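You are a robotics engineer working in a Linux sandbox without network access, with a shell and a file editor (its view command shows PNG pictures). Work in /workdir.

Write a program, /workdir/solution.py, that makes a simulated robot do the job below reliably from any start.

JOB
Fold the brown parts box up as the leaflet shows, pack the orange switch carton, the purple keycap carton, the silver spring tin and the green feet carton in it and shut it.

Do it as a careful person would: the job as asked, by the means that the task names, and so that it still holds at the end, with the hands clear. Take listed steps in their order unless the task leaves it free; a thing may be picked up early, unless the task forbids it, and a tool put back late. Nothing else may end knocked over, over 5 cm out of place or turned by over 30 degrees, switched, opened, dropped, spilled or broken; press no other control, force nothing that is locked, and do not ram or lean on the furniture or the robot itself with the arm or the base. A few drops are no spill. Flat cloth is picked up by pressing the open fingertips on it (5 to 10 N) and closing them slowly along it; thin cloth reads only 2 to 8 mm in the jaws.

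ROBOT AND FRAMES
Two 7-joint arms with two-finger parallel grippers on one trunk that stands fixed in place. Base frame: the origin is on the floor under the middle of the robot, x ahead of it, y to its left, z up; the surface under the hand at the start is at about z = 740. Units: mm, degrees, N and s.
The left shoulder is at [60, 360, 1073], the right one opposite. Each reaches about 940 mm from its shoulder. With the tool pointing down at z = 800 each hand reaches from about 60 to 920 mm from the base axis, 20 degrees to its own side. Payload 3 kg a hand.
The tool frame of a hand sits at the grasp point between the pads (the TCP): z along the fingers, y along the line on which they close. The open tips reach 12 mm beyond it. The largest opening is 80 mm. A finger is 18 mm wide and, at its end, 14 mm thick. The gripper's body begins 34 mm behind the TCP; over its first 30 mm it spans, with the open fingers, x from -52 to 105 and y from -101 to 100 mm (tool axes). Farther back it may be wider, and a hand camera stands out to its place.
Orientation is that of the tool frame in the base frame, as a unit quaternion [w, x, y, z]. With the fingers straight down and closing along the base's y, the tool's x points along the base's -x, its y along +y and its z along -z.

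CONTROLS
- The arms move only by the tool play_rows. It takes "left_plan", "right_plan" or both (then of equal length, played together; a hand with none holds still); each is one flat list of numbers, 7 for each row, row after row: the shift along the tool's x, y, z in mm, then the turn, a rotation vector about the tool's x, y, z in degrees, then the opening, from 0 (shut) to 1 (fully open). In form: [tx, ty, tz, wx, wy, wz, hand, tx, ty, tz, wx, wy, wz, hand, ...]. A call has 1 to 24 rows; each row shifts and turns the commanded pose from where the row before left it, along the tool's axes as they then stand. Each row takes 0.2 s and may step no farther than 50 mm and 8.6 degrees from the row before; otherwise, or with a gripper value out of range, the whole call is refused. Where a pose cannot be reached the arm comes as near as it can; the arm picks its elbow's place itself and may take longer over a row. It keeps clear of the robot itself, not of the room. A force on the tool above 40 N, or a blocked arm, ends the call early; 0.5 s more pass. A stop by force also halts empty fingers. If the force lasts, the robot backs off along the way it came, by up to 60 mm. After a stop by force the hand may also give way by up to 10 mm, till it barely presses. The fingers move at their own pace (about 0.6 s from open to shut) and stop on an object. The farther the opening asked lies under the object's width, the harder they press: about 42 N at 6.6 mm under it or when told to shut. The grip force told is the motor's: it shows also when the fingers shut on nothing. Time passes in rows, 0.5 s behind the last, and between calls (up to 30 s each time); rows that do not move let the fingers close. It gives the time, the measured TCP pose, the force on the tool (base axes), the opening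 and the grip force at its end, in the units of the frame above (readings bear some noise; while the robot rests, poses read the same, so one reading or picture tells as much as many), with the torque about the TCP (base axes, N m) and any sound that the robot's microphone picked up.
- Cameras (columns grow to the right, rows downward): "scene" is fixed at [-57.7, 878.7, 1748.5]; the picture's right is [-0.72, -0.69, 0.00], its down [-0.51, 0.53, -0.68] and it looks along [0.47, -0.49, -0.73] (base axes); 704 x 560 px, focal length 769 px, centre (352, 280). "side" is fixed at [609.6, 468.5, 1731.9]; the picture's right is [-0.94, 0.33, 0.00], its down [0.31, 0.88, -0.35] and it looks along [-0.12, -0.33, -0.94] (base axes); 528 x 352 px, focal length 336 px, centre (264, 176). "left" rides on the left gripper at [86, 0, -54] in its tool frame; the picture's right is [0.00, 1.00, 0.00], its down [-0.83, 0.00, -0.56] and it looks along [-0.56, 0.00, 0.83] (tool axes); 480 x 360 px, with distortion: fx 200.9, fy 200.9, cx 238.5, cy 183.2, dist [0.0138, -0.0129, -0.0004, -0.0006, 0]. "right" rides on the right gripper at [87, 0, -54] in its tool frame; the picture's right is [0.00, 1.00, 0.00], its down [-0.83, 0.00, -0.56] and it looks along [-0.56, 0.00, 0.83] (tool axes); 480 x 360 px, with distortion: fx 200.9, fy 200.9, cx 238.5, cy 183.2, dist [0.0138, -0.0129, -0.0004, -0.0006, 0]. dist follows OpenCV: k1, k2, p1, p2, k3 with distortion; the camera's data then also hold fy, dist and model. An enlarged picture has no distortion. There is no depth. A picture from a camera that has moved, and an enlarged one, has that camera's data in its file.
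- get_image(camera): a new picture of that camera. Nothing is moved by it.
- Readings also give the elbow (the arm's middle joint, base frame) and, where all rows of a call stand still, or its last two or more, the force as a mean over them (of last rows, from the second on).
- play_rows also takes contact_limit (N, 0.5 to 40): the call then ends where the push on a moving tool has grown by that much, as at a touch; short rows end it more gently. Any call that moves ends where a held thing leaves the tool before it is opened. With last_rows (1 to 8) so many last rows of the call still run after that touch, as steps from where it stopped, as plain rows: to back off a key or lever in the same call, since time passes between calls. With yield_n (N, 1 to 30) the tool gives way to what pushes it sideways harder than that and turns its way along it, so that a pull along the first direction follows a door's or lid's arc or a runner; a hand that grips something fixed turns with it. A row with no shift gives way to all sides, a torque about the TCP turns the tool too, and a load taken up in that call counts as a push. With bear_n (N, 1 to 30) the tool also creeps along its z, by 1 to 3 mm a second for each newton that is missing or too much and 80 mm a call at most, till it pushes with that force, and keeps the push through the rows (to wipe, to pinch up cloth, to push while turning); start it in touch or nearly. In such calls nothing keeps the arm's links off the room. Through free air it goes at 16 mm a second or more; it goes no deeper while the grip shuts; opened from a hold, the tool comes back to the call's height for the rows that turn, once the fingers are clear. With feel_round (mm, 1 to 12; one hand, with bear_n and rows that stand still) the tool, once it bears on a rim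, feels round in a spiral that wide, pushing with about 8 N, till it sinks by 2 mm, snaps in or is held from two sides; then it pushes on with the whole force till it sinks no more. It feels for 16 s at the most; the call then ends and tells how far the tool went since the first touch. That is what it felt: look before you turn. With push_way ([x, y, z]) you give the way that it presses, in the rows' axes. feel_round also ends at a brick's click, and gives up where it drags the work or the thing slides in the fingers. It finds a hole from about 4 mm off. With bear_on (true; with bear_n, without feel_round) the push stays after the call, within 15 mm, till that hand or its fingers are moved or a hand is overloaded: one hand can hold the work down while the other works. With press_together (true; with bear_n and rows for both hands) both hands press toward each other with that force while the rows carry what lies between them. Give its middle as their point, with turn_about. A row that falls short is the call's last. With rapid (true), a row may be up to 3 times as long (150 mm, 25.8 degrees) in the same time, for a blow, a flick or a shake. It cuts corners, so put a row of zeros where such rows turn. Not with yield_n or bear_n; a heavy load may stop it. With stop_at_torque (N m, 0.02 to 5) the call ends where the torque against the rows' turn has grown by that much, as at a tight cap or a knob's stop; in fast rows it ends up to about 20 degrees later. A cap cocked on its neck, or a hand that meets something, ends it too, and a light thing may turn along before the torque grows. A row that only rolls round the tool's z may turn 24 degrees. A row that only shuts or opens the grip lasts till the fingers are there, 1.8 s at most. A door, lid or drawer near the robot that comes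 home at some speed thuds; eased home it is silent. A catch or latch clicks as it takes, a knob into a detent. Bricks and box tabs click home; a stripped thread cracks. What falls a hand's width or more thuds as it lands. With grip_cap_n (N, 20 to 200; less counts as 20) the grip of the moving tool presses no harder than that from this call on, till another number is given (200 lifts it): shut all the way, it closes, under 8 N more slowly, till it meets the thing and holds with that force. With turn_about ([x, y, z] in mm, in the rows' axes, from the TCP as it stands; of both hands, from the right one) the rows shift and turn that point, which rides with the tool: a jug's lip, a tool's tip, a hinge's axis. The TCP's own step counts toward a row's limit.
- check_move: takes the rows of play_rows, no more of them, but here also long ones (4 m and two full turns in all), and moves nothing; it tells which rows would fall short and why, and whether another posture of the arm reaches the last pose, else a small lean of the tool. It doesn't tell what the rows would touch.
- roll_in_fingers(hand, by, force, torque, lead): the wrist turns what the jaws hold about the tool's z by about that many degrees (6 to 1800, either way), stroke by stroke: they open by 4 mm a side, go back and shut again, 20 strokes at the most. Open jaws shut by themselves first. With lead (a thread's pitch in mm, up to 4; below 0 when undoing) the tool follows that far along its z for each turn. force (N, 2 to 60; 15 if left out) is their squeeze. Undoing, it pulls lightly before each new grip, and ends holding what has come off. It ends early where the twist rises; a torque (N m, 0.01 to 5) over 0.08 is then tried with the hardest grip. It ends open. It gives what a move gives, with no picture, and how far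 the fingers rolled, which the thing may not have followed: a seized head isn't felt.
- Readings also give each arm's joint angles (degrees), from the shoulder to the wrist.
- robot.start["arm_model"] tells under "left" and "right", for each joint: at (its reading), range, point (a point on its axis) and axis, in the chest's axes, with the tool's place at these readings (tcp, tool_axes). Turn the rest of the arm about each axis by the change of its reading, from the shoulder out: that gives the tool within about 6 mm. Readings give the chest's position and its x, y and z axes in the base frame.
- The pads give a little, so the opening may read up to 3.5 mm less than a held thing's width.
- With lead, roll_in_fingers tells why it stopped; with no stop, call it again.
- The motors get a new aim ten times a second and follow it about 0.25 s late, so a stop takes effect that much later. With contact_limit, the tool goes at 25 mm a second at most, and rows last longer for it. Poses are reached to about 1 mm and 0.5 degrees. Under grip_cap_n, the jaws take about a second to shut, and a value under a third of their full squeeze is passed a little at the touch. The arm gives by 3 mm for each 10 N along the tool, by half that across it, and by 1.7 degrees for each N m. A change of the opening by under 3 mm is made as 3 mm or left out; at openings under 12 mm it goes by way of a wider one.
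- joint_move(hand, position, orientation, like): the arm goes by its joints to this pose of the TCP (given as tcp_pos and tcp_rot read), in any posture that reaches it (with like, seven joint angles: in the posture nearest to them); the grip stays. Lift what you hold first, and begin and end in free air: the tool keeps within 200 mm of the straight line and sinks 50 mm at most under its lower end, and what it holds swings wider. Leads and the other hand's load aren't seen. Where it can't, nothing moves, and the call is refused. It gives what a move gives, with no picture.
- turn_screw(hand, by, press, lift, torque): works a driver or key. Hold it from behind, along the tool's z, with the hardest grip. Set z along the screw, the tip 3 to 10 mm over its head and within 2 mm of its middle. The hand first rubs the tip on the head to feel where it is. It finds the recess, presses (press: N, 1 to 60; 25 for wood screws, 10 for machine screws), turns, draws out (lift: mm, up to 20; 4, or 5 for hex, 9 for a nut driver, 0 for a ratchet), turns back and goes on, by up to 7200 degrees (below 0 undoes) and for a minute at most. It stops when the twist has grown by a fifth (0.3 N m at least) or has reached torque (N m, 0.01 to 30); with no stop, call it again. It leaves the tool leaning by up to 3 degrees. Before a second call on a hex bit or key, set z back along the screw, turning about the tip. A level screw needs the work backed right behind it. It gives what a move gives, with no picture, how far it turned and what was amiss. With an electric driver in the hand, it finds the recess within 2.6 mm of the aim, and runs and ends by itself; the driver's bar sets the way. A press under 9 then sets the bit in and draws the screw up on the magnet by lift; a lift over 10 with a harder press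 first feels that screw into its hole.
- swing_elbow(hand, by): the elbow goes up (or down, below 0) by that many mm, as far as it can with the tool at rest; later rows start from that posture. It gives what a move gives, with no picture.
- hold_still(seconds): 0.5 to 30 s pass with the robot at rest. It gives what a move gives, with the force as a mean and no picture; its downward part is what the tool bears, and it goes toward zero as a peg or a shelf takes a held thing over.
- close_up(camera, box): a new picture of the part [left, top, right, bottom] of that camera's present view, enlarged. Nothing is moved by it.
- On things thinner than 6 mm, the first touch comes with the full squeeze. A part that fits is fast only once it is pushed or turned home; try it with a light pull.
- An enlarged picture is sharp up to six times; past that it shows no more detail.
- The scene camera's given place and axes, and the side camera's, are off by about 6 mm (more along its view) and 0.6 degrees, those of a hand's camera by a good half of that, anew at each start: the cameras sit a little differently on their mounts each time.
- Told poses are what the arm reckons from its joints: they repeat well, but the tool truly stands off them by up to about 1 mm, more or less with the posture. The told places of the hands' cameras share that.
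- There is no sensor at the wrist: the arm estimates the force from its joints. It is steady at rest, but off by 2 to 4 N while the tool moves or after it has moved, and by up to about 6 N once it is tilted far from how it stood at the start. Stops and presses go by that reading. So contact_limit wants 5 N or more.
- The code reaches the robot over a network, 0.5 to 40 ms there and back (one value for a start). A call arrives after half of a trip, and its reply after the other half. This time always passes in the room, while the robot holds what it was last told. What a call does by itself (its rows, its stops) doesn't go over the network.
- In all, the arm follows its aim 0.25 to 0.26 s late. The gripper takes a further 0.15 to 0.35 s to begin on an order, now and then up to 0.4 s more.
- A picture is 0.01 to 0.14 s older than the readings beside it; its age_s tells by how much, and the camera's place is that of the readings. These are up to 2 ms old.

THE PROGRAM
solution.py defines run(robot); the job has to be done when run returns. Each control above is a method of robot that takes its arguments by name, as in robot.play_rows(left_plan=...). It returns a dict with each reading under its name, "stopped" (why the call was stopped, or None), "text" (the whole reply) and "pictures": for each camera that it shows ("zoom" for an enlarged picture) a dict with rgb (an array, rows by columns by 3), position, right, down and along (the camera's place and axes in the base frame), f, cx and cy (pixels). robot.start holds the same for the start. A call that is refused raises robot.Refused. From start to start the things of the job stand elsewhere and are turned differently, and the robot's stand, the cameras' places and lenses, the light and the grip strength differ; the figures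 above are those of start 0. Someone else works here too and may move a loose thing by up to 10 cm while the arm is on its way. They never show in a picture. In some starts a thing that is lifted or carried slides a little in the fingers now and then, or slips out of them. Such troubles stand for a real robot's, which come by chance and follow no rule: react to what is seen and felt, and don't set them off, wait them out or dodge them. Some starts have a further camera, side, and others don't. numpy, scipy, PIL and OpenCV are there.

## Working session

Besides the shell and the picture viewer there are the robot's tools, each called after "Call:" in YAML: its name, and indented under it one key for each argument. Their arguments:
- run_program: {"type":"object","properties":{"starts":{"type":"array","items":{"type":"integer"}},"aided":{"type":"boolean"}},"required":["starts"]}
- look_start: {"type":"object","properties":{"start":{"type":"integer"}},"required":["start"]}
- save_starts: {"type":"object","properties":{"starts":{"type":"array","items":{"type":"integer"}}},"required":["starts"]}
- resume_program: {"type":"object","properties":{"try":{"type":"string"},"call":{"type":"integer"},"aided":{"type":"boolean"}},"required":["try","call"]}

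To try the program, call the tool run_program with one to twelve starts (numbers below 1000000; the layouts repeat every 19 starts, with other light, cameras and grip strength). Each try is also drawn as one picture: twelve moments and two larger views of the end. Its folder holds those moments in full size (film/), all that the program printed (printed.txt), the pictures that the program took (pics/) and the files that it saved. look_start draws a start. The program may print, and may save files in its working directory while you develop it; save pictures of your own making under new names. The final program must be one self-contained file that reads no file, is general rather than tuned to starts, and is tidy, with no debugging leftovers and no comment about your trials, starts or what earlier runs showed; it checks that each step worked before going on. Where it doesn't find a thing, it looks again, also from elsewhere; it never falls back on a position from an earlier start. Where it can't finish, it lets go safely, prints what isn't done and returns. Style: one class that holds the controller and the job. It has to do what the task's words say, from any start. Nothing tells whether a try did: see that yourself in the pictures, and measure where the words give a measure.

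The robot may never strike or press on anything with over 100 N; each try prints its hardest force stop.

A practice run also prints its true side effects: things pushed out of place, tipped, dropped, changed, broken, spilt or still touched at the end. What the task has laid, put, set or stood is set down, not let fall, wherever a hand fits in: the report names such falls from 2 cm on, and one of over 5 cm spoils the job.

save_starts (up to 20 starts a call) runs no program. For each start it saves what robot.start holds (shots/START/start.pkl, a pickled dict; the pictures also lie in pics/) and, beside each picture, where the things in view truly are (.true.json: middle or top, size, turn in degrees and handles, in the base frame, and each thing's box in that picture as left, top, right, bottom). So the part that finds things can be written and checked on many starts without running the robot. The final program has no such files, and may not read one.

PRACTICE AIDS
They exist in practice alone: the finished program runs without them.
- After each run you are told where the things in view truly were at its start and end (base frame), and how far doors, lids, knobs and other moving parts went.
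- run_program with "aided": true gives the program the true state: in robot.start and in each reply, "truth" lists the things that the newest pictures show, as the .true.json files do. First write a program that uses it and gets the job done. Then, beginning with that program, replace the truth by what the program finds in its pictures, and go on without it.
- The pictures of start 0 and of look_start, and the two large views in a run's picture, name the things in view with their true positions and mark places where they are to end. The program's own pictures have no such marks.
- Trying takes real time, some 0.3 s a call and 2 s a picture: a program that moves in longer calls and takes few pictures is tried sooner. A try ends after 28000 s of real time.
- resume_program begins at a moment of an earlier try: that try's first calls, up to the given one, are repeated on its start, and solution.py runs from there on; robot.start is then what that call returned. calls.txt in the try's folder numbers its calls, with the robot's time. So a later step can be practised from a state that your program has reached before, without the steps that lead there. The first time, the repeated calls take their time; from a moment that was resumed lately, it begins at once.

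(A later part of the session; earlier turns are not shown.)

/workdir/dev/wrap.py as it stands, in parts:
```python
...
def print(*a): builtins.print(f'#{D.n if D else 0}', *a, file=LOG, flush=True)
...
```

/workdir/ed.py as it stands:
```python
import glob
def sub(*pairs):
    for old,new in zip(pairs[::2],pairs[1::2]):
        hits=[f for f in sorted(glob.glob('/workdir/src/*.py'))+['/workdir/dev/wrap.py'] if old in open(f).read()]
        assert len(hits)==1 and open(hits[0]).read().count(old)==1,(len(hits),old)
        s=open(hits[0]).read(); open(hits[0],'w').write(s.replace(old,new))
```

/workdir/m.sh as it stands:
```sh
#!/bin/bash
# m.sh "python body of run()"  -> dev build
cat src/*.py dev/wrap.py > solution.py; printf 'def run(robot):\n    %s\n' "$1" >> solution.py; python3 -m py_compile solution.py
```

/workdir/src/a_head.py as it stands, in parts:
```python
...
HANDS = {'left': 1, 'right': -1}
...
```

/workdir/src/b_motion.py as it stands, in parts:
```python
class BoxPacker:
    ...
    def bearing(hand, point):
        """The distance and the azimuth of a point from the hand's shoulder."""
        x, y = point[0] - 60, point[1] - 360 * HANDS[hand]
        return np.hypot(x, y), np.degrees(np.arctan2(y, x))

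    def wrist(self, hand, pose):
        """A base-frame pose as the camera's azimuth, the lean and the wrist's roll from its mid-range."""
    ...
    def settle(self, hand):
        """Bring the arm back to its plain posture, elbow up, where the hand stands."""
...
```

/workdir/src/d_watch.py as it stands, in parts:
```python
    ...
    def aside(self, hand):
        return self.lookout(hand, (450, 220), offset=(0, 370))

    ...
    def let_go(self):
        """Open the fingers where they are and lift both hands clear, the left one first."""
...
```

```bash
cd /workdir; python3 - <<'E'
from ed import sub
sub('''    def settle(self, hand):
        """Bring the arm back to its plain posture, elbow up, where the hand stands."""
        point, R, opening = self.aim[hand]
        side = HANDS[hand]
        swing = -side * self.bearing(hand, point - 310 * R[:, 2])[1]
        roll = side * self.wrist(hand, self.aim[hand])[2] - 45
''','''    def settle(self, hand, pose):
        """Take the arm by its joints to a base-frame pose in free air, in its plain posture with the elbow up."""
        point, R, _ = pose
        side = HANDS[hand]
        swing = -side * self.bearing(hand, point - 310 * R[:, 2])[1]
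        roll = side * self.wrist(hand, pose)[2] - 45
''')
sub('''                          like=[float(swing), 10, 0, 115, 0, 60, float(roll)])
''','''                          like=[float(swing), 10, 0, 115, 0, 60, float(roll)])
        self.aim[hand] = point, R, self.aim[hand][2]
''')
sub('''            for hand in HANDS:
                self.settle(hand)
            views =''','''            for hand in HANDS:
                self.settle(hand, self.aim[hand])
            views =''')
sub('''                        for hand in HANDS:
                            self.settle(hand)
                        return
            except Setback as why:
                print(f'looking at the box: {why}')
                self.let_go()
''','''                        for hand in HANDS:
                            self.settle(hand, self.aim[hand])
                        return
            except Setback as why:
                print(f'looking at the box: {why}')
                self.let_go()
                for hand in HANDS:
                    with suppress(Setback):
                        self.settle(hand, self.aside(hand))
''')
sub("from collections import namedtuple\n","from collections import namedtuple\nfrom contextlib import suppress\n")
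sub("if k not in s.robot.start and k not in ('heard', 'truth', 'stopped') and k not in s.keys]","if k not in s.robot.start and k not in ('heard', 'truth', 'stopped') and k not in s.keys and control != 'check_move']")
E
./m.sh "start(robot).do_job()"
```

```text
(no output)
```

Call:
run_program:
  starts: [2,5,8,12,13,18,6,11]
  aided: true

```text
start 2: the program ran to its end; ended at 901 s after 538 calls; force stops 0; side effects: silver spring tin was let fall 5 cm into its place; picture: runs/090_start2/film.png
truly, at the start (base frame, mm): brown parts box middle [544.0, 262.0, 741.0], turned -35.0 degrees; orange switch carton middle [584.0, -211.0, 754.0], turned 143.0 degrees; brown parts box inside top [545.0, 263.0, 743.0], turned -35.0 degrees; purple keycap carton middle [561.0, -91.0, 753.0], turned 136.0 degrees; silver spring tin middle [637.0, -156.0, 753.0], turned 140.0 degrees; green feet carton middle [508.0, -146.0, 753.0], turned 146.0 degrees; brown parts box front wall middle [494.0, 191.0, 741.0], turned to -0.0 degrees (shut 90.0, open 0.0); brown parts box wall top middle [478.0, 168.0, 741.0], turned to -0.0 degrees (shut 90.0, open 0.0); brown parts box inner wall middle [463.0, 146.0, 741.0], turned to -0.0 degrees (shut 90.0, open 0.0); brown parts box left front ear middle [394.0, 259.0, 741.0], turned to -0.0 degrees (shut 90.0, open 0.0); brown parts box right front ear middle [593.0, 121.0, 741.0], turned to -0.0 degrees (shut 90.0, open 0.0); brown parts box left side middle [444.0, 331.0, 741.0], turned to 0.0 degrees (shut 90.0, open 0.0); brown parts box right side middle [643.0, 192.0, 741.0], turned to 0.0 degrees (shut 90.0, open 0.0); brown parts box back wall middle [593.0, 333.0, 741.0], turned to -0.0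 degrees (shut 90.0, open 0.0); brown parts box left back ear middle [494.0, 401.0, 741.0], turned to 0.0 degrees (shut 90.0, open 0.0); blue order tray middle [574.0, -153.0, 746.0], turned 140.0 degrees
truly, at the end (base frame, mm): brown parts box middle [500.0, 151.0, 741.0], turned -25.0 degrees; orange switch carton middle [511.0, 173.0, 753.0], turned -25.0 degrees; brown parts box inside top [501.0, 152.0, 743.0], turned -25.0 degrees; purple keycap carton middle [492.0, 132.0, 752.0], turned 155.0 degrees; silver spring tin middle [617.0, -151.0, 765.0], turned 88.0 degrees; green feet carton middle [508.0, -146.0, 753.0], turned 146.0 degrees; blue order tray middle [574.0, -153.0, 746.0], turned 140.0 degrees; teal t-shirt middle [579.0, -536.0, 786.0], its own corners (two of the hem, then the upper outer ends) [[677.0, -579.0, 742.0], [645.0, -560.0, 741.0], [676.0, -496.0, 770.0], [675.0, -510.0, 744.0]], the middle of its top edge [520.0, -514.0, 819.0], 12% lying open; brown parts box left lid wing middle [484.0, 335.0, 785.0], turned to 91.0 degrees (shut 90.0, open 0.0); brown parts box lid flap middle [593.0, 351.0, 806.0], turned to 59.3 degrees (shut 90.0, open 0.0); yellow duster middle [693.0, 707.0, 767.0], its own corners [[710.0, 665.0, 745.0], [808.0, 703.0, 745.0], [733.0, 642.0, 745.0], [579.0, 713.0, 741.0]], 25% lying open; brown parts box lid middle [569.0, 299.0, 767.0], turned to 11.1 degrees (shut 90.0, open 0.0); blue cloth basket middle [730.0, 710.0, 757.0], turned -90.0 degrees; brown parts box left back ear middle [462.0, 235.0, 767.0], turned to 85.1 degrees (shut 90.0, open 0.0); brown parts box right lid wing middle [651.0, 257.0, 785.0], turned to 89.8 degrees (shut 90.0, open 0.0); brown parts box back wall middle [536.0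, 229.0, 745.0], turned to 8.2 degrees (shut 90.0, open 0.0)
truly, parts that move: brown parts box front wall turns from 90 (shut) to 0 (open) degrees: -0 at the start, -0 to 91.2 on the way, 89.5 at the end; brown parts box wall top turns from 90 (shut) to 0 (open) degrees: -0 at the start, -0 to 92.2 on the way, 80 at the end; brown parts box inner wall turns from 90 (shut) to 0 (open) degrees: -0 at the start, -0 to 108 on the way, 99 at the end; brown parts box left front ear turns from 90 (shut) to 0 (open) degrees: -0 at the start, -8.9 to 144.6 on the way, 89.6 at the end; brown parts box right front ear turns from 90 (shut) to 0 (open) degrees: -0 at the start, -7.7 to 144.1 on the way, 89.6 at the end; brown parts box left side turns from 90 (shut) to 0 (open) degrees: 0 at the start, 0 to 138.8 on the way, 88.8 at the end; brown parts box right side turns from 90 (shut) to 0 (open) degrees: 0 at the start, 0 to 138.3 on the way, 88.8 at the end; brown parts box back wall turns from 90 (shut) to 0 (open) degrees: -0 at the start, -1.1 to 8.2 on the way, 8.2 at the end

start 5: the program ran to its end; ended at 890 s after 539 calls; force stops 0; side effects: none; picture: runs/090_start5/film.png
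truly, at the start (base frame, mm): brown parts box middle [642.0, 201.0, 741.0], turned -47.0 degrees; orange switch carton middle [608.0, -155.0, 754.0], turned -15.0 degrees; brown parts box inside top [643.0, 203.0, 743.0], turned -47.0 degrees; purple keycap carton middle [675.0, -257.0, 753.0], turned -22.0 degrees; silver spring tin middle [580.0, -226.0, 753.0], turned -18.0 degrees; green feet carton middle [703.0, -186.0, 753.0], turned -12.0 degrees; blue order tray middle [639.0, -205.0, 746.0], turned -18.0 degrees; brown parts box front wall middle [578.0, 143.0, 741.0], turned to -0.0 degrees (shut 90.0, open 0.0); brown parts box left side middle [559.0, 290.0, 741.0], turned to 0.0 degrees (shut 90.0, open 0.0); brown parts box wall top middle [558.0, 124.0, 741.0], turned to -0.0 degrees (shut 90.0, open 0.0); brown parts box back wall middle [705.0, 260.0, 741.0], turned to -0.0 degrees (shut 90.0, open 0.0); brown parts box left front ear middle [495.0, 231.0, 741.0], turned to -0.0 degrees (shut 90.0, open 0.0); brown parts box inner wall middle [538.0, 105.0, 741.0], turned to -0.0 degrees (shut 90.0, open 0.0); brown parts box left back ear middle [622.0, 348.0, 741.0], turned to 0.0 degrees (shut 90.0, open 0.0); brown parts box right side middle [724.0, 113.0, 741.0], turned to 0.0 degrees (shut 90.0, open 0.0); brown parts box right front ear middle [660.0, 53.0, 741.0], turned to -0.0 degrees (shut 90.0, open 0.0)
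truly, at the end (base frame, mm): brown parts box middle [550.0, 142.0, 741.0], turned -25.0 degrees; orange switch carton middle [562.0, 166.0, 753.0], turned 155.0 degrees; brown parts box inside top [551.0, 144.0, 743.0], turned -25.0 degrees; purple keycap carton middle [542.0, 124.0, 752.0], turned -25.0 degrees; silver spring tin middle [608.0, 114.0, 752.0], turned 47.0 degrees; green feet carton middle [494.0, 170.0, 752.0], turned -114.0 degrees; brown parts box wall top middle [525.0, 89.0, 791.0], turned to 81.5 degrees (shut 90.0, open 0.0); brown parts box right front ear middle [587.0, 61.0, 766.0], turned to 89.6 degrees (shut 90.0, open 0.0); brown parts box front wall middle [524.0, 86.0, 766.0], turned to 89.5 degrees (shut 90.0, open 0.0); brown parts box inner wall middle [527.0, 93.0, 767.0], turned to 97.6 degrees (shut 90.0, open 0.0); brown parts box lid flap middle [529.0, 97.0, 765.0], turned to 84.8 degrees (shut 90.0, open 0.0); brown parts box lid middle [553.0, 149.0, 788.0], turned to 94.9 degrees (shut 90.0, open 0.0); brown parts box right lid wing middle [636.0, 108.0, 770.0], turned to 89.5 degrees (shut 90.0, open 0.0); brown parts box right side middle [638.0, 102.0, 766.0], turned to 89.7 degrees (shut 90.0, open 0.0); brown parts box left front ear middle [464.0, 118.0, 766.0], turned to 89.6 degrees (shut 90.0, open 0.0); brown parts box left back ear middle [512.0, 224.0, 766.0], turned to 89.5 degrees (shut 90.0, open 0.0)
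truly, parts that move: brown parts box front wall turns from 90 (shut) to 0 (open) degrees: -0 at the start, -0 to 91.1 on the way, 89.5 at the end; brown parts box left side turns from 90 (shut) to 0 (open) degrees: 0 at the start, 0 to 138.6 on the way, 89.7 at the end; brown parts box wall top turns from 90 (shut) to 0 (open) degrees: -0 at the start, -0 to 93.9 on the way, 81.5 at the end; brown parts box back wall turns from 90 (shut) to 0 (open) degrees: -0 at the start, -1.3 to 90.5 on the way, 87.6 at the end; brown parts box left front ear turns from 90 (shut) to 0 (open) degrees: -0 at the start, -8.3 to 144.6 on the way, 89.6 at the end; brown parts box inner wall turns from 90 (shut) to 0 (open) degrees: -0 at the start, -0 to 107.8 on the way, 97.6 at the end; brown parts box left back ear turns from 90 (shut) to 0 (open) degrees: 0 at the start, -8.3 to 145.1 on the way, 89.5 at the end; brown parts box right side turns from 90 (shut) to 0 (open) degrees: 0 at the start, 0 to 139.3 on the way, 89.7 at the end

start 8: the program ran to its end; ended at 851 s after 529 calls; force stops 0; side effects: none; picture: runs/090_start8/film.png
truly, at the start (base frame, mm): brown parts box middle [525.0, 262.0, 741.0], turned -41.0 degrees; orange switch carton middle [463.0, -223.0, 754.0], turned 103.0 degrees; brown parts box inside top [526.0, 263.0, 743.0], turned -41.0 degrees; purple keycap carton middle [522.0, -117.0, 753.0], turned 96.0 degrees; silver spring tin middle [539.0, -215.0, 753.0], turned 100.0 degrees; green feet carton middle [446.0, -125.0, 753.0], turned 106.0 degrees; brown parts box right side middle [617.0, 183.0, 741.0], turned to 0.0 degrees (shut 90.0, open 0.0); brown parts box right back ear middle [673.0, 248.0,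 741.0], turned to 0.0 degrees (shut 90.0, open 0.0); blue order tray middle [493.0, -173.0, 746.0], turned 100.0 degrees; brown parts box back wall middle [581.0, 328.0, 741.0], turned to -0.0 degrees (shut 90.0, open 0.0); brown parts box right front ear middle [560.0, 117.0, 741.0], turned to -0.0 degrees (shut 90.0, open 0.0); brown parts box right lid wing middle [719.0, 319.0, 741.0], turned to 0.0 degrees (shut 90.0, open 0.0); brown parts box front wall middle [469.0, 197.0, 741.0], turned to -0.0 degrees (shut 90.0, open 0.0); brown parts box lid middle [634.0, 389.0, 741.0], turned to -0.0 degrees (shut 90.0, open 0.0); brown parts box wall top middle [451.0, 176.0, 741.0], turned to -0.0 degrees (shut 90.0, open 0.0); brown parts box inner wall middle [433.0, 155.0, 741.0], turned to -0.0 degrees (shut 90.0, open 0.0)
truly, at the end (base frame, mm): brown parts box middle [505.0, 145.0, 741.0], turned -25.0 degrees; orange switch carton middle [515.0, 168.0, 753.0], turned -25.0 degrees; purple keycap carton middle [494.0, 126.0, 752.0], turned 155.0 degrees; silver spring tin middle [561.0, 117.0, 752.0], turned 165.0 degrees; green feet carton middle [445.0, 173.0, 752.0], turned 65.0 degrees; brown parts box wall top middle [480.0, 92.0, 791.0], turned to 80.3 degrees (shut 90.0, open 0.0); brown parts box front wall middle [479.0, 89.0, 766.0], turned to 89.5 degrees (shut 90.0, open 0.0); brown parts box inner wall middle [482.0, 95.0, 768.0], turned to 98.8 degrees (shut 90.0, open 0.0); brown parts box lid flap middle [484.0, 99.0, 764.0], turned to 84.0 degrees (shut 90.0, open 0.0); brown parts box lid middle [508.0, 151.0, 787.0], turned to 95.7 degrees (shut 90.0, open 0.0); brown parts box right lid wing middle [591.0, 111.0, 769.0], turned to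 89.7 degrees (shut 90.0, open 0.0); brown parts box right side middle [593.0, 105.0, 766.0], turned to 89.8 degrees (shut 90.0, open 0.0); brown parts box left front ear middle [419.0, 120.0, 766.0], turned to 89.6 degrees (shut 90.0, open 0.0); brown parts box left back ear middle [467.0, 227.0, 766.0], turned to 89.4 degrees (shut 90.0, open 0.0); brown parts box back wall middle [531.0, 202.0, 766.0], turned to 87.6 degrees (shut 90.0, open 0.0); blue order tray middle [492.0, -172.0, 746.0], turned 100.0 degrees
truly, parts that move: brown parts box right side turns from 90 (shut) to 0 (open) degrees: 0 at the start, 0 to 138.6 on the way, 89.8 at the end; brown parts box right back ear turns from 90 (shut) to 0 (open) degrees: 0 at the start, -8.3 to 145.5 on the way, 90 at the end; brown parts box back wall turns from 90 (shut) to 0 (open) degrees: -0 at the start, -1.1 to 90.5 on the way, 87.6 at the end; brown parts box right front ear turns from 90 (shut) to 0 (open) degrees: -0 at the start, -8.4 to 144.4 on the way, 89.6 at the end; brown parts box right lid wing turns from 90 (shut) to 0 (open) degrees: 0 at the start, 0 to 152.7 on the way, 89.7 at the end; brown parts box front wall turns from 90 (shut) to 0 (open) degrees: -0 at the start, -0 to 91.2 on the way, 89.5 at the end; brown parts box lid turns from 90 (shut) to 0 (open) degrees: -0 at the start, -0.4 to 95.7 on the way, 95.7 at the end; brown parts box wall top turns from 90 (shut) to 0 (open) degrees: -0 at the start, -0 to 92 on the way, 80.3 at the end

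start 12: the program ran to its end; ended at 887 s after 537 calls; force stops 0; side effects: none; picture: runs/090_start12/film.png
truly, at the start (base frame, mm): brown parts box middle [597.0, 182.0, 741.0], turned -14.0 degrees; orange switch carton middle [589.0, -192.0, 754.0], turned -155.0 degrees; brown parts box inside top [597.0, 184.0, 743.0], turned -14.0 degrees; purple keycap carton middle [472.0, -156.0, 753.0], turned -162.0 degrees; silver spring tin middle [565.0, -119.0, 753.0], turned -158.0 degrees; green feet carton middle [496.0, -229.0, 753.0], turned -152.0 degrees; brown parts box lid middle [637.0, 344.0, 741.0], turned to -0.0 degrees (shut 90.0, open 0.0); brown parts box back wall middle [617.0, 266.0, 741.0], turned to -0.0 degrees (shut 90.0, open 0.0); brown parts box lid flap middle [655.0, 419.0, 741.0], turned to 0.0 degrees (shut 90.0, open 0.0); brown parts box left lid wing middle [531.0, 373.0, 741.0], turned to 0.0 degrees (shut 90.0, open 0.0); brown parts box right lid wing middle [744.0, 321.0, 741.0], turned to 0.0 degrees (shut 90.0, open 0.0); brown parts box left back ear middle [500.0, 294.0, 741.0], turned to 0.0 degrees (shut 90.0, open 0.0); brown parts box right back ear middle [735.0, 236.0, 741.0], turned to 0.0 degrees (shut 90.0, open 0.0); blue order tray middle [533.0, -173.0, 746.0], turned -158.0 degrees; brown parts box left side middle [479.0, 211.0, 741.0], turned to 0.0 degrees (shut 90.0, open 0.0); brown parts box right side middle [714.0, 153.0, 741.0], turned to 0.0 degrees (shut 90.0, open 0.0)
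truly, at the end (base frame, mm): brown parts box middle [507.0, 144.0, 741.0], turned -25.0 degrees; orange switch carton middle [518.0, 167.0, 753.0], turned 155.0 degrees; brown parts box inside top [508.0, 145.0, 743.0], turned -25.0 degrees; purple keycap carton middle [497.0, 125.0, 752.0], turned 155.0 degrees; silver spring tin middle [563.0, 114.0, 752.0], turned -94.0 degrees; green feet carton middle [449.0, 171.0, 752.0], turned 65.0 degrees; brown parts box wall top middle [482.0, 91.0, 791.0], turned to 81.0 degrees (shut 90.0, open 0.0); brown parts box right front ear middle [543.0, 62.0, 766.0], turned to 89.6 degrees (shut 90.0, open 0.0); brown parts box front wall middle [481.0, 88.0, 766.0], turned to 89.5 degrees (shut 90.0, open 0.0); brown parts box inner wall middle [484.0, 94.0, 767.0], turned to 98.1 degrees (shut 90.0, open 0.0); brown parts box lid flap middle [486.0, 98.0, 765.0], turned to 84.8 degrees (shut 90.0, open 0.0); brown parts box lid middle [510.0, 150.0, 788.0], turned to 94.9 degrees (shut 90.0, open 0.0); brown parts box right lid wing middle [593.0, 109.0, 770.0], turned to 90.0 degrees (shut 90.0, open 0.0); brown parts box right side middle [595.0, 103.0, 766.0], turned to 89.7 degrees (shut 90.0, open 0.0); brown parts box left front ear middle [421.0, 120.0, 766.0], turned to 89.6 degrees (shut 90.0, open 0.0); brown parts box left back ear middle [470.0, 226.0, 766.0], turned to 89.5 degrees (shut 90.0, open 0.0)
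truly, parts that move: brown parts box lid turns from 90 (shut) to 0 (open) degrees: -0 at the start, -0.7 to 94.9 on the way, 94.9 at the end; brown parts box back wall turns from 90 (shut) to 0 (open) degrees: -0 at the start, -1.1 to 90.5 on the way, 87.6 at the end; brown parts box lid flap turns from 90 (shut) to 0 (open) degrees: 0 at the start, -0.3 to 121 on the way, 84.8 at the end; brown parts box left lid wing turns from 90 (shut) to 0 (open) degrees: 0 at the start, 0 to 156.4 on the way, 92.2 at the end; brown parts box right lid wing turns from 90 (shut) to 0 (open) degrees: 0 at the start, 0 to 152.7 on the way, 90 at the end; brown parts box left back ear turns from 90 (shut) to 0 (open) degrees: 0 at the start, -12.4 to 145.5 on the way, 89.5 at the end; brown parts box right back ear turns from 90 (shut) to 0 (open) degrees: 0 at the start, -11.3 to 145.7 on the way, 90 at the end; brown parts box left side turns from 90 (shut) to 0 (open) degrees: 0 at the start, 0 to 140.5 on the way, 89.7 at the end

start 13: the program ran to its end; ended at 939 s after 581 calls; force stops 0; side effects: none; picture: runs/090_start13/film.png
truly, at the start (base frame, mm): brown parts box middle [464.0, 283.0, 741.0], turned -43.0 degrees; orange switch carton middle [452.0, -113.0, 754.0], turned -62.0 degrees; brown parts box inside top [465.0, 284.0, 743.0], turned -43.0 degrees; purple keycap carton middle [423.0, -231.0, 753.0], turned -69.0 degrees; silver spring tin middle [381.0, -140.0, 753.0], turned -65.0 degrees; green feet carton middle [494.0, -204.0, 753.0], turned -59.0 degrees; blue order tray middle [436.0, -169.0, 746.0], turned -65.0 degrees; teal t-shirt middle [479.0, -486.0, 786.0], its own corners (two of the hem, then the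 upper outer ends) [[577.0, -529.0, 742.0], [545.0, -510.0, 741.0], [576.0, -446.0, 770.0], [575.0, -460.0, 744.0]], the middle of its top edge [420.0, -465.0, 819.0], 12% lying open; brown parts box right side middle [553.0, 201.0, 741.0], turned to 0.0 degrees (shut 90.0, open 0.0); brown parts box right back ear middle [611.0, 264.0, 741.0], turned to 0.0 degrees (shut 90.0, open 0.0); brown parts box right front ear middle [493.0, 137.0, 741.0], turned to -0.0 degrees (shut 90.0, open 0.0); brown parts box back wall middle [523.0, 346.0, 741.0], turned to -0.0 degrees (shut 90.0, open 0.0); brown parts box front wall middle [405.0, 220.0, 741.0], turned to -0.0 degrees (shut 90.0, open 0.0); brown parts box wall top middle [387.0, 199.0, 741.0], turned to -0.0 degrees (shut 90.0, open 0.0); brown parts box inner wall middle [368.0, 179.0, 741.0], turned to -0.0 degrees (shut 90.0, open 0.0); brown parts box right lid wing middle [660.0, 333.0, 741.0], turned to 0.0 degrees (shut 90.0, open 0.0)
truly, at the end (base frame, mm): brown parts box middle [521.0, 138.0, 741.0], turned -25.0 degrees; orange switch carton middle [532.0, 161.0, 753.0], turned 154.0 degrees; purple keycap carton middle [511.0, 120.0, 752.0], turned -26.0 degrees; silver spring tin middle [575.0, 108.0, 752.0], turned 1.0 degrees; green feet carton middle [462.0, 166.0, 752.0], turned -116.0 degrees; brown parts box wall top middle [496.0, 85.0, 791.0], turned to 83.1 degrees (shut 90.0, open 0.0); brown parts box front wall middle [495.0, 82.0, 766.0], turned to 89.4 degrees (shut 90.0, open 0.0); brown parts box inner wall middle [498.0, 88.0, 767.0], turned to 96.0 degrees (shut 90.0, open 0.0); brown parts box lid flap middle [500.0, 92.0, 765.0], turned to 84.8 degrees (shut 90.0, open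 0.0); brown parts box lid middle [524.0, 144.0, 788.0], turned to 94.9 degrees (shut 90.0, open 0.0); brown parts box right lid wing middle [607.0, 103.0, 770.0], turned to 88.3 degrees (shut 90.0, open 0.0); brown parts box right side middle [609.0, 97.0, 766.0], turned to 89.7 degrees (shut 90.0, open 0.0); brown parts box left front ear middle [435.0, 113.0, 766.0], turned to 89.6 degrees (shut 90.0, open 0.0); brown parts box left back ear middle [483.0, 220.0, 766.0], turned to 89.4 degrees (shut 90.0, open 0.0); brown parts box back wall middle [548.0, 194.0, 766.0], turned to 87.6 degrees (shut 90.0, open 0.0); brown parts box left lid wing middle [440.0, 181.0, 770.0], turned to 91.1 degrees (shut 90.0, open 0.0)
truly, parts that move: brown parts box right side turns from 90 (shut) to 0 (open) degrees: 0 at the start, 0 to 137.4 on the way, 89.7 at the end; brown parts box right back ear turns from 90 (shut) to 0 (open) degrees: 0 at the start, -5.8 to 145 on the way, 90 at the end; brown parts box right front ear turns from 90 (shut) to 0 (open) degrees: -0 at the start, -5.8 to 145.5 on the way, 89.6 at the end; brown parts box back wall turns from 90 (shut) to 0 (open) degrees: -0 at the start, -1.1 to 90.5 on the way, 87.6 at the end; brown parts box front wall turns from 90 (shut) to 0 (open) degrees: -0 at the start, -0 to 91.3 on the way, 89.4 at the end; brown parts box wall top turns from 90 (shut) to 0 (open) degrees: -0 at the start, -0 to 92.8 on the way, 83.1 at the end; brown parts box inner wall turns from 90 (shut) to 0 (open) degrees: -0 at the start, -0 to 109 on the way, 96 at the end; brown parts box right lid wing turns from 90 (shut) to 0 (open) degrees: 0 at the start, 0 to 150.1 on the way, 88.3 at the end

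start 18: the program ran to its end; ended at 917 s after 566 calls; force stops 0; side effects: none; picture: runs/090_start18/film.png
truly, at the start (base frame, mm): brown parts box middle [544.0, 266.0, 741.0], turned 169.0 degrees; orange switch carton middle [445.0, -135.0, 754.0], turned -63.0 degrees; brown parts box inside top [543.0, 265.0, 743.0], turned 169.0 degrees; purple keycap carton middle [414.0, -253.0, 753.0], turned -70.0 degrees; silver spring tin middle [374.0, -161.0, 753.0], turned -66.0 degrees; green feet carton middle [485.0, -227.0, 753.0], turned -60.0 degrees; brown parts box back wall middle [527.0, 182.0, 741.0], turned to -0.0 degrees (shut 90.0, open 0.0); brown parts box front wall middle [561.0, 351.0, 741.0], turned to -0.0 degrees (shut 90.0, open 0.0); brown parts box left side middle [663.0, 242.0, 741.0], turned to 0.0 degrees (shut 90.0, open 0.0); blue order tray middle [428.0, -192.0, 746.0], turned -66.0 degrees; brown parts box wall top middle [566.0, 378.0, 741.0], turned to -0.0 degrees (shut 90.0, open 0.0); brown parts box right side middle [425.0, 290.0, 741.0], turned to 0.0 degrees (shut 90.0, open 0.0); brown parts box left back ear middle [645.0, 158.0, 741.0], turned to 0.0 degrees (shut 90.0, open 0.0); brown parts box right back ear middle [408.0, 206.0, 741.0], turned to 0.0 degrees (shut 90.0, open 0.0); brown parts box left front ear middle [680.0, 328.0, 741.0], turned to -0.0 degrees (shut 90.0, open 0.0); brown parts box inner wall middle [572.0, 405.0, 741.0], turned to -0.0 degrees (shut 90.0, open 0.0)
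truly, at the end (base frame, mm): brown parts box middle [518.0, 140.0, 741.0], turned -25.0 degrees; orange switch carton middle [528.0, 162.0, 753.0], turned 154.0 degrees; brown parts box inside top [519.0, 141.0, 743.0], turned -25.0 degrees; purple keycap carton middle [508.0, 120.0, 752.0], turned -25.0 degrees; green feet carton middle [461.0, 167.0, 752.0], turned -116.0 degrees; brown parts box wall top middle [493.0, 87.0, 791.0], turned to 83.9 degrees (shut 90.0, open 0.0); brown parts box right front ear middle [554.0, 58.0, 766.0], turned to 89.6 degrees (shut 90.0, open 0.0); brown parts box front wall middle [491.0, 84.0, 766.0], turned to 89.4 degrees (shut 90.0, open 0.0); brown parts box inner wall middle [494.0, 90.0, 767.0], turned to 95.2 degrees (shut 90.0, open 0.0); brown parts box lid flap middle [496.0, 94.0, 767.0], turned to 85.4 degrees (shut 90.0, open 0.0); brown parts box lid middle [521.0, 146.0, 789.0], turned to 94.3 degrees (shut 90.0, open 0.0); brown parts box right lid wing middle [603.0, 105.0, 771.0], turned to 90.1 degrees (shut 90.0, open 0.0); brown parts box right side middle [605.0, 98.0, 766.0], turned to 89.6 degrees (shut 90.0, open 0.0); brown parts box left front ear middle [432.0, 116.0, 766.0], turned to 89.6 degrees (shut 90.0, open 0.0); brown parts box left back ear middle [480.0, 222.0, 766.0], turned to 89.4 degrees (shut 90.0, open 0.0); brown parts box right back ear middle [605.0, 163.0, 766.0], turned to 89.4 degrees (shut 90.0, open 0.0)
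truly, parts that move: brown parts box back wall turns from 90 (shut) to 0 (open) degrees: -0 at the start, -1.1 to 90.5 on the way, 87.5 at the end; brown parts box front wall turns from 90 (shut) to 0 (open) degrees: -0 at the start, -0 to 91.1 on the way, 89.4 at the end; brown parts box left side turns from 90 (shut) to 0 (open) degrees: 0 at the start, 0 to 139.3 on the way, 89.6 at the end; brown parts box wall top turns from 90 (shut) to 0 (open) degrees: -0 at the start, -0 to 93.2 on the way, 83.9 at the end; brown parts box right side turns from 90 (shut) to 0 (open) degrees: 0 at the start, 0 to 139.6 on the way, 89.6 at the end; brown parts box left back ear turns from 90 (shut) to 0 (open) degrees: 0 at the start, -9.8 to 145.2 on the way, 89.4 at the end; brown parts box right back ear turns from 90 (shut) to 0 (open) degrees: 0 at the start, -10.4 to 144.8 on the way, 89.4 at the end; brown parts box left front ear turns from 90 (shut) to 0 (open) degrees: -0 at the start, -9.8 to 144.4 on the way, 89.6 at the end

start 6: the program ran to its end; ended at 875 s after 524 calls; force stops 0; side effects: none; picture: runs/090_start6/film.png
truly, at the start (base frame, mm): brown parts box middle [581.0, 241.0, 741.0], turned 57.0 degrees; orange switch carton middle [668.0, -126.0, 754.0], turned -25.0 degrees; brown parts box inside top [580.0, 242.0, 743.0], turned 57.0 degrees; purple keycap carton middle [717.0, -238.0, 753.0], turned -32.0 degrees; silver spring tin middle [628.0, -191.0, 753.0], turned -28.0 degrees; green feet carton middle [757.0, -173.0, 753.0], turned -22.0 degrees; brown parts box back wall middle [509.0, 288.0, 741.0], turned to -0.0 degrees (shut 90.0, open 0.0); blue order tray middle [690.0, -181.0, 746.0], turned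 -28.0 degrees; brown parts box front wall middle [653.0, 193.0, 741.0], turned to -0.0 degrees (shut 90.0, open 0.0); brown parts box left side middle [515.0, 139.0, 741.0], turned to 0.0 degrees (shut 90.0, open 0.0); brown parts box wall top middle [677.0, 178.0, 741.0], turned to -0.0 degrees (shut 90.0, open 0.0); brown parts box left back ear middle [443.0, 187.0, 741.0], turned to 0.0 degrees (shut 90.0, open 0.0); brown parts box left front ear middle [588.0, 92.0, 741.0], turned to -0.0 degrees (shut 90.0, open 0.0); brown parts box right side middle [648.0, 342.0, 741.0], turned to -0.0 degrees (shut 90.0, open 0.0); brown parts box inner wall middle [700.0, 163.0, 741.0], turned to -0.0 degrees (shut 90.0, open 0.0); brown parts box right back ear middle [576.0, 389.0, 741.0], turned to 0.0 degrees (shut 90.0, open 0.0)
truly, at the end (base frame, mm): brown parts box middle [530.0, 142.0, 741.0], turned -24.0 degrees; orange switch carton middle [542.0, 166.0, 753.0], turned 156.0 degrees; brown parts box inside top [531.0, 144.0, 743.0], turned -24.0 degrees; purple keycap carton middle [522.0, 123.0, 752.0], turned -23.0 degrees; silver spring tin middle [587.0, 116.0, 752.0], turned 38.0 degrees; green feet carton middle [473.0, 168.0, 752.0], turned -113.0 degrees; brown parts box wall top middle [507.0, 88.0, 791.0], turned to 80.7 degrees (shut 90.0, open 0.0); brown parts box right front ear middle [569.0, 62.0, 766.0], turned to 89.6 degrees (shut 90.0, open 0.0); brown parts box front wall middle [506.0, 85.0, 766.0], turned to 89.5 degrees (shut 90.0, open 0.0); brown parts box inner wall middle [508.0, 92.0, 768.0], turned to 98.4 degrees (shut 90.0, open 0.0); brown parts box lid flap middle [510.0, 96.0, 768.0], turned to 86.1 degrees (shut 90.0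, open 0.0); brown parts box lid middle [533.0, 149.0, 789.0], turned to 93.6 degrees (shut 90.0, open 0.0); brown parts box right lid wing middle [616.0, 110.0, 771.0], turned to 90.6 degrees (shut 90.0, open 0.0); brown parts box right side middle [619.0, 103.0, 766.0], turned to 89.6 degrees (shut 90.0, open 0.0); brown parts box left front ear middle [445.0, 116.0, 766.0], turned to 89.6 degrees (shut 90.0, open 0.0); brown parts box left back ear middle [490.0, 223.0, 766.0], turned to 89.4 degrees (shut 90.0, open 0.0)
truly, parts that move: brown parts box back wall turns from 90 (shut) to 0 (open) degrees: -0 at the start, -1.2 to 90.5 on the way, 87.5 at the end; brown parts box front wall turns from 90 (shut) to 0 (open) degrees: -0 at the start, -0 to 91.2 on the way, 89.5 at the end; brown parts box left side turns from 90 (shut) to 0 (open) degrees: 0 at the start, 0 to 140 on the way, 89.6 at the end; brown parts box wall top turns from 90 (shut) to 0 (open) degrees: -0 at the start, -0 to 92.6 on the way, 80.7 at the end; brown parts box left back ear turns from 90 (shut) to 0 (open) degrees: 0 at the start, -11.3 to 144.9 on the way, 89.4 at the end; brown parts box left front ear turns from 90 (shut) to 0 (open) degrees: -0 at the start, -11.4 to 144.8 on the way, 89.6 at the end; brown parts box right side turns from 90 (shut) to 0 (open) degrees: -0 at the start, -0 to 138 on the way, 89.6 at the end; brown parts box inner wall turns from 90 (shut) to 0 (open) degrees: -0 at the start, -0 to 109.7 on the way, 98.4 at the end

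start 11: the program ran to its end; ended at 875 s after 523 calls; force stops 0; side effects: none; picture: runs/090_start11/film.png
truly, at the start (base frame, mm): brown parts box middle [491.0, 319.0, 741.0], turned 23.0 degrees; orange switch carton middle [462.0, -117.0, 754.0], turned 15.0 degrees; brown parts box inside top [490.0, 320.0, 743.0], turned 23.0 degrees; purple keycap carton middle [570.0, -171.0, 753.0], turned 8.0 degrees; silver spring tin middle [473.0, -192.0, 753.0], turned 12.0 degrees; green feet carton middle [559.0, -96.0, 753.0], turned 18.0 degrees; brown parts box back wall middle [457.0, 398.0, 741.0], turned to -0.0 degrees (shut 90.0, open 0.0); brown parts box front wall middle [524.0, 239.0, 741.0], turned to -0.0 degrees (shut 90.0, open 0.0); brown parts box right side middle [602.0, 366.0, 741.0], turned to 0.0 degrees (shut 90.0, open 0.0); blue order tray middle [514.0, -145.0, 746.0], turned 12.0 degrees; brown parts box wall top middle [535.0, 214.0, 741.0], turned to -0.0 degrees (shut 90.0, open 0.0); brown parts box right back ear middle [569.0, 445.0, 741.0], turned to 0.0 degrees (shut 90.0, open 0.0); brown parts box right front ear middle [636.0, 285.0, 741.0], turned to -0.0 degrees (shut 90.0, open 0.0); brown parts box left side middle [379.0, 272.0, 741.0], turned to 0.0 degrees (shut 90.0, open 0.0); brown parts box inner wall middle [546.0, 188.0, 741.0], turned to -0.0 degrees (shut 90.0, open 0.0); brown parts box left back ear middle [346.0, 351.0, 741.0], turned to 0.0 degrees (shut 90.0, open 0.0)
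truly, at the end (base frame, mm): brown parts box middle [501.0, 147.0, 741.0], turned -23.0 degrees; orange switch carton middle [511.0, 172.0, 753.0], turned -23.0 degrees; brown parts box inside top [502.0, 149.0, 743.0], turned -23.0 degrees; purple keycap carton middle [494.0, 128.0, 752.0], turned -23.0 degrees; silver spring tin middle [561.0, 120.0, 752.0], turned 79.0 degrees; green feet carton middle [444.0, 172.0, 752.0], turned -114.0 degrees; brown parts box wall top middle [478.0, 93.0, 791.0], turned to 81.6 degrees (shut 90.0, open 0.0); brown parts box right front ear middle [540.0, 67.0, 766.0], turned to 89.6 degrees (shut 90.0, open 0.0); brown parts box front wall middle [477.0, 90.0, 766.0], turned to 89.5 degrees (shut 90.0, open 0.0); brown parts box inner wall middle [480.0, 97.0, 767.0], turned to 97.5 degrees (shut 90.0, open 0.0); brown parts box lid flap middle [481.0, 101.0, 767.0], turned to 85.7 degrees (shut 90.0, open 0.0); brown parts box lid middle [504.0, 154.0, 789.0], turned to 94.0 degrees (shut 90.0, open 0.0); brown parts box right lid wing middle [588.0, 115.0, 771.0], turned to 89.6 degrees (shut 90.0, open 0.0); brown parts box right side middle [590.0, 109.0, 766.0], turned to 89.6 degrees (shut 90.0, open 0.0); brown parts box left front ear middle [416.0, 120.0, 766.0], turned to 89.6 degrees (shut 90.0, open 0.0); brown parts box left back ear middle [460.0, 228.0, 766.0], turned to 89.4 degrees (shut 90.0, open 0.0)
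truly, parts that move: brown parts box back wall turns from 90 (shut) to 0 (open) degrees: -0 at the start, -1.1 to 90.5 on the way, 87.5 at the end; brown parts box front wall turns from 90 (shut) to 0 (open) degrees: -0 at the start, -0 to 91.1 on the way, 89.5 at the end; brown parts box right side turns from 90 (shut) to 0 (open) degrees: 0 at the start, 0 to 138.7 on the way, 89.6 at the end; brown parts box wall top turns from 90 (shut) to 0 (open) degrees: -0 at the start, -0 to 92.7 on the way, 81.6 at the end; brown parts box right back ear turns from 90 (shut) to 0 (open) degrees: 0 at the start, -8.6 to 145.5 on the way, 89.4 at the end; brown parts box right front ear turns from 90 (shut) to 0 (open) degrees: -0 at the start, -8.7 to 144.4 on the way, 89.6 at the end; brown parts box left side turns from 90 (shut) to 0 (open) degrees: 0 at the start, 0 to 139.6 on the way, 89.6 at the end; brown parts box inner wall turns from 90 (shut) to 0 (open) degrees: -0 at the start, -0 to 105.6 on the way, 97.5 at the end
```

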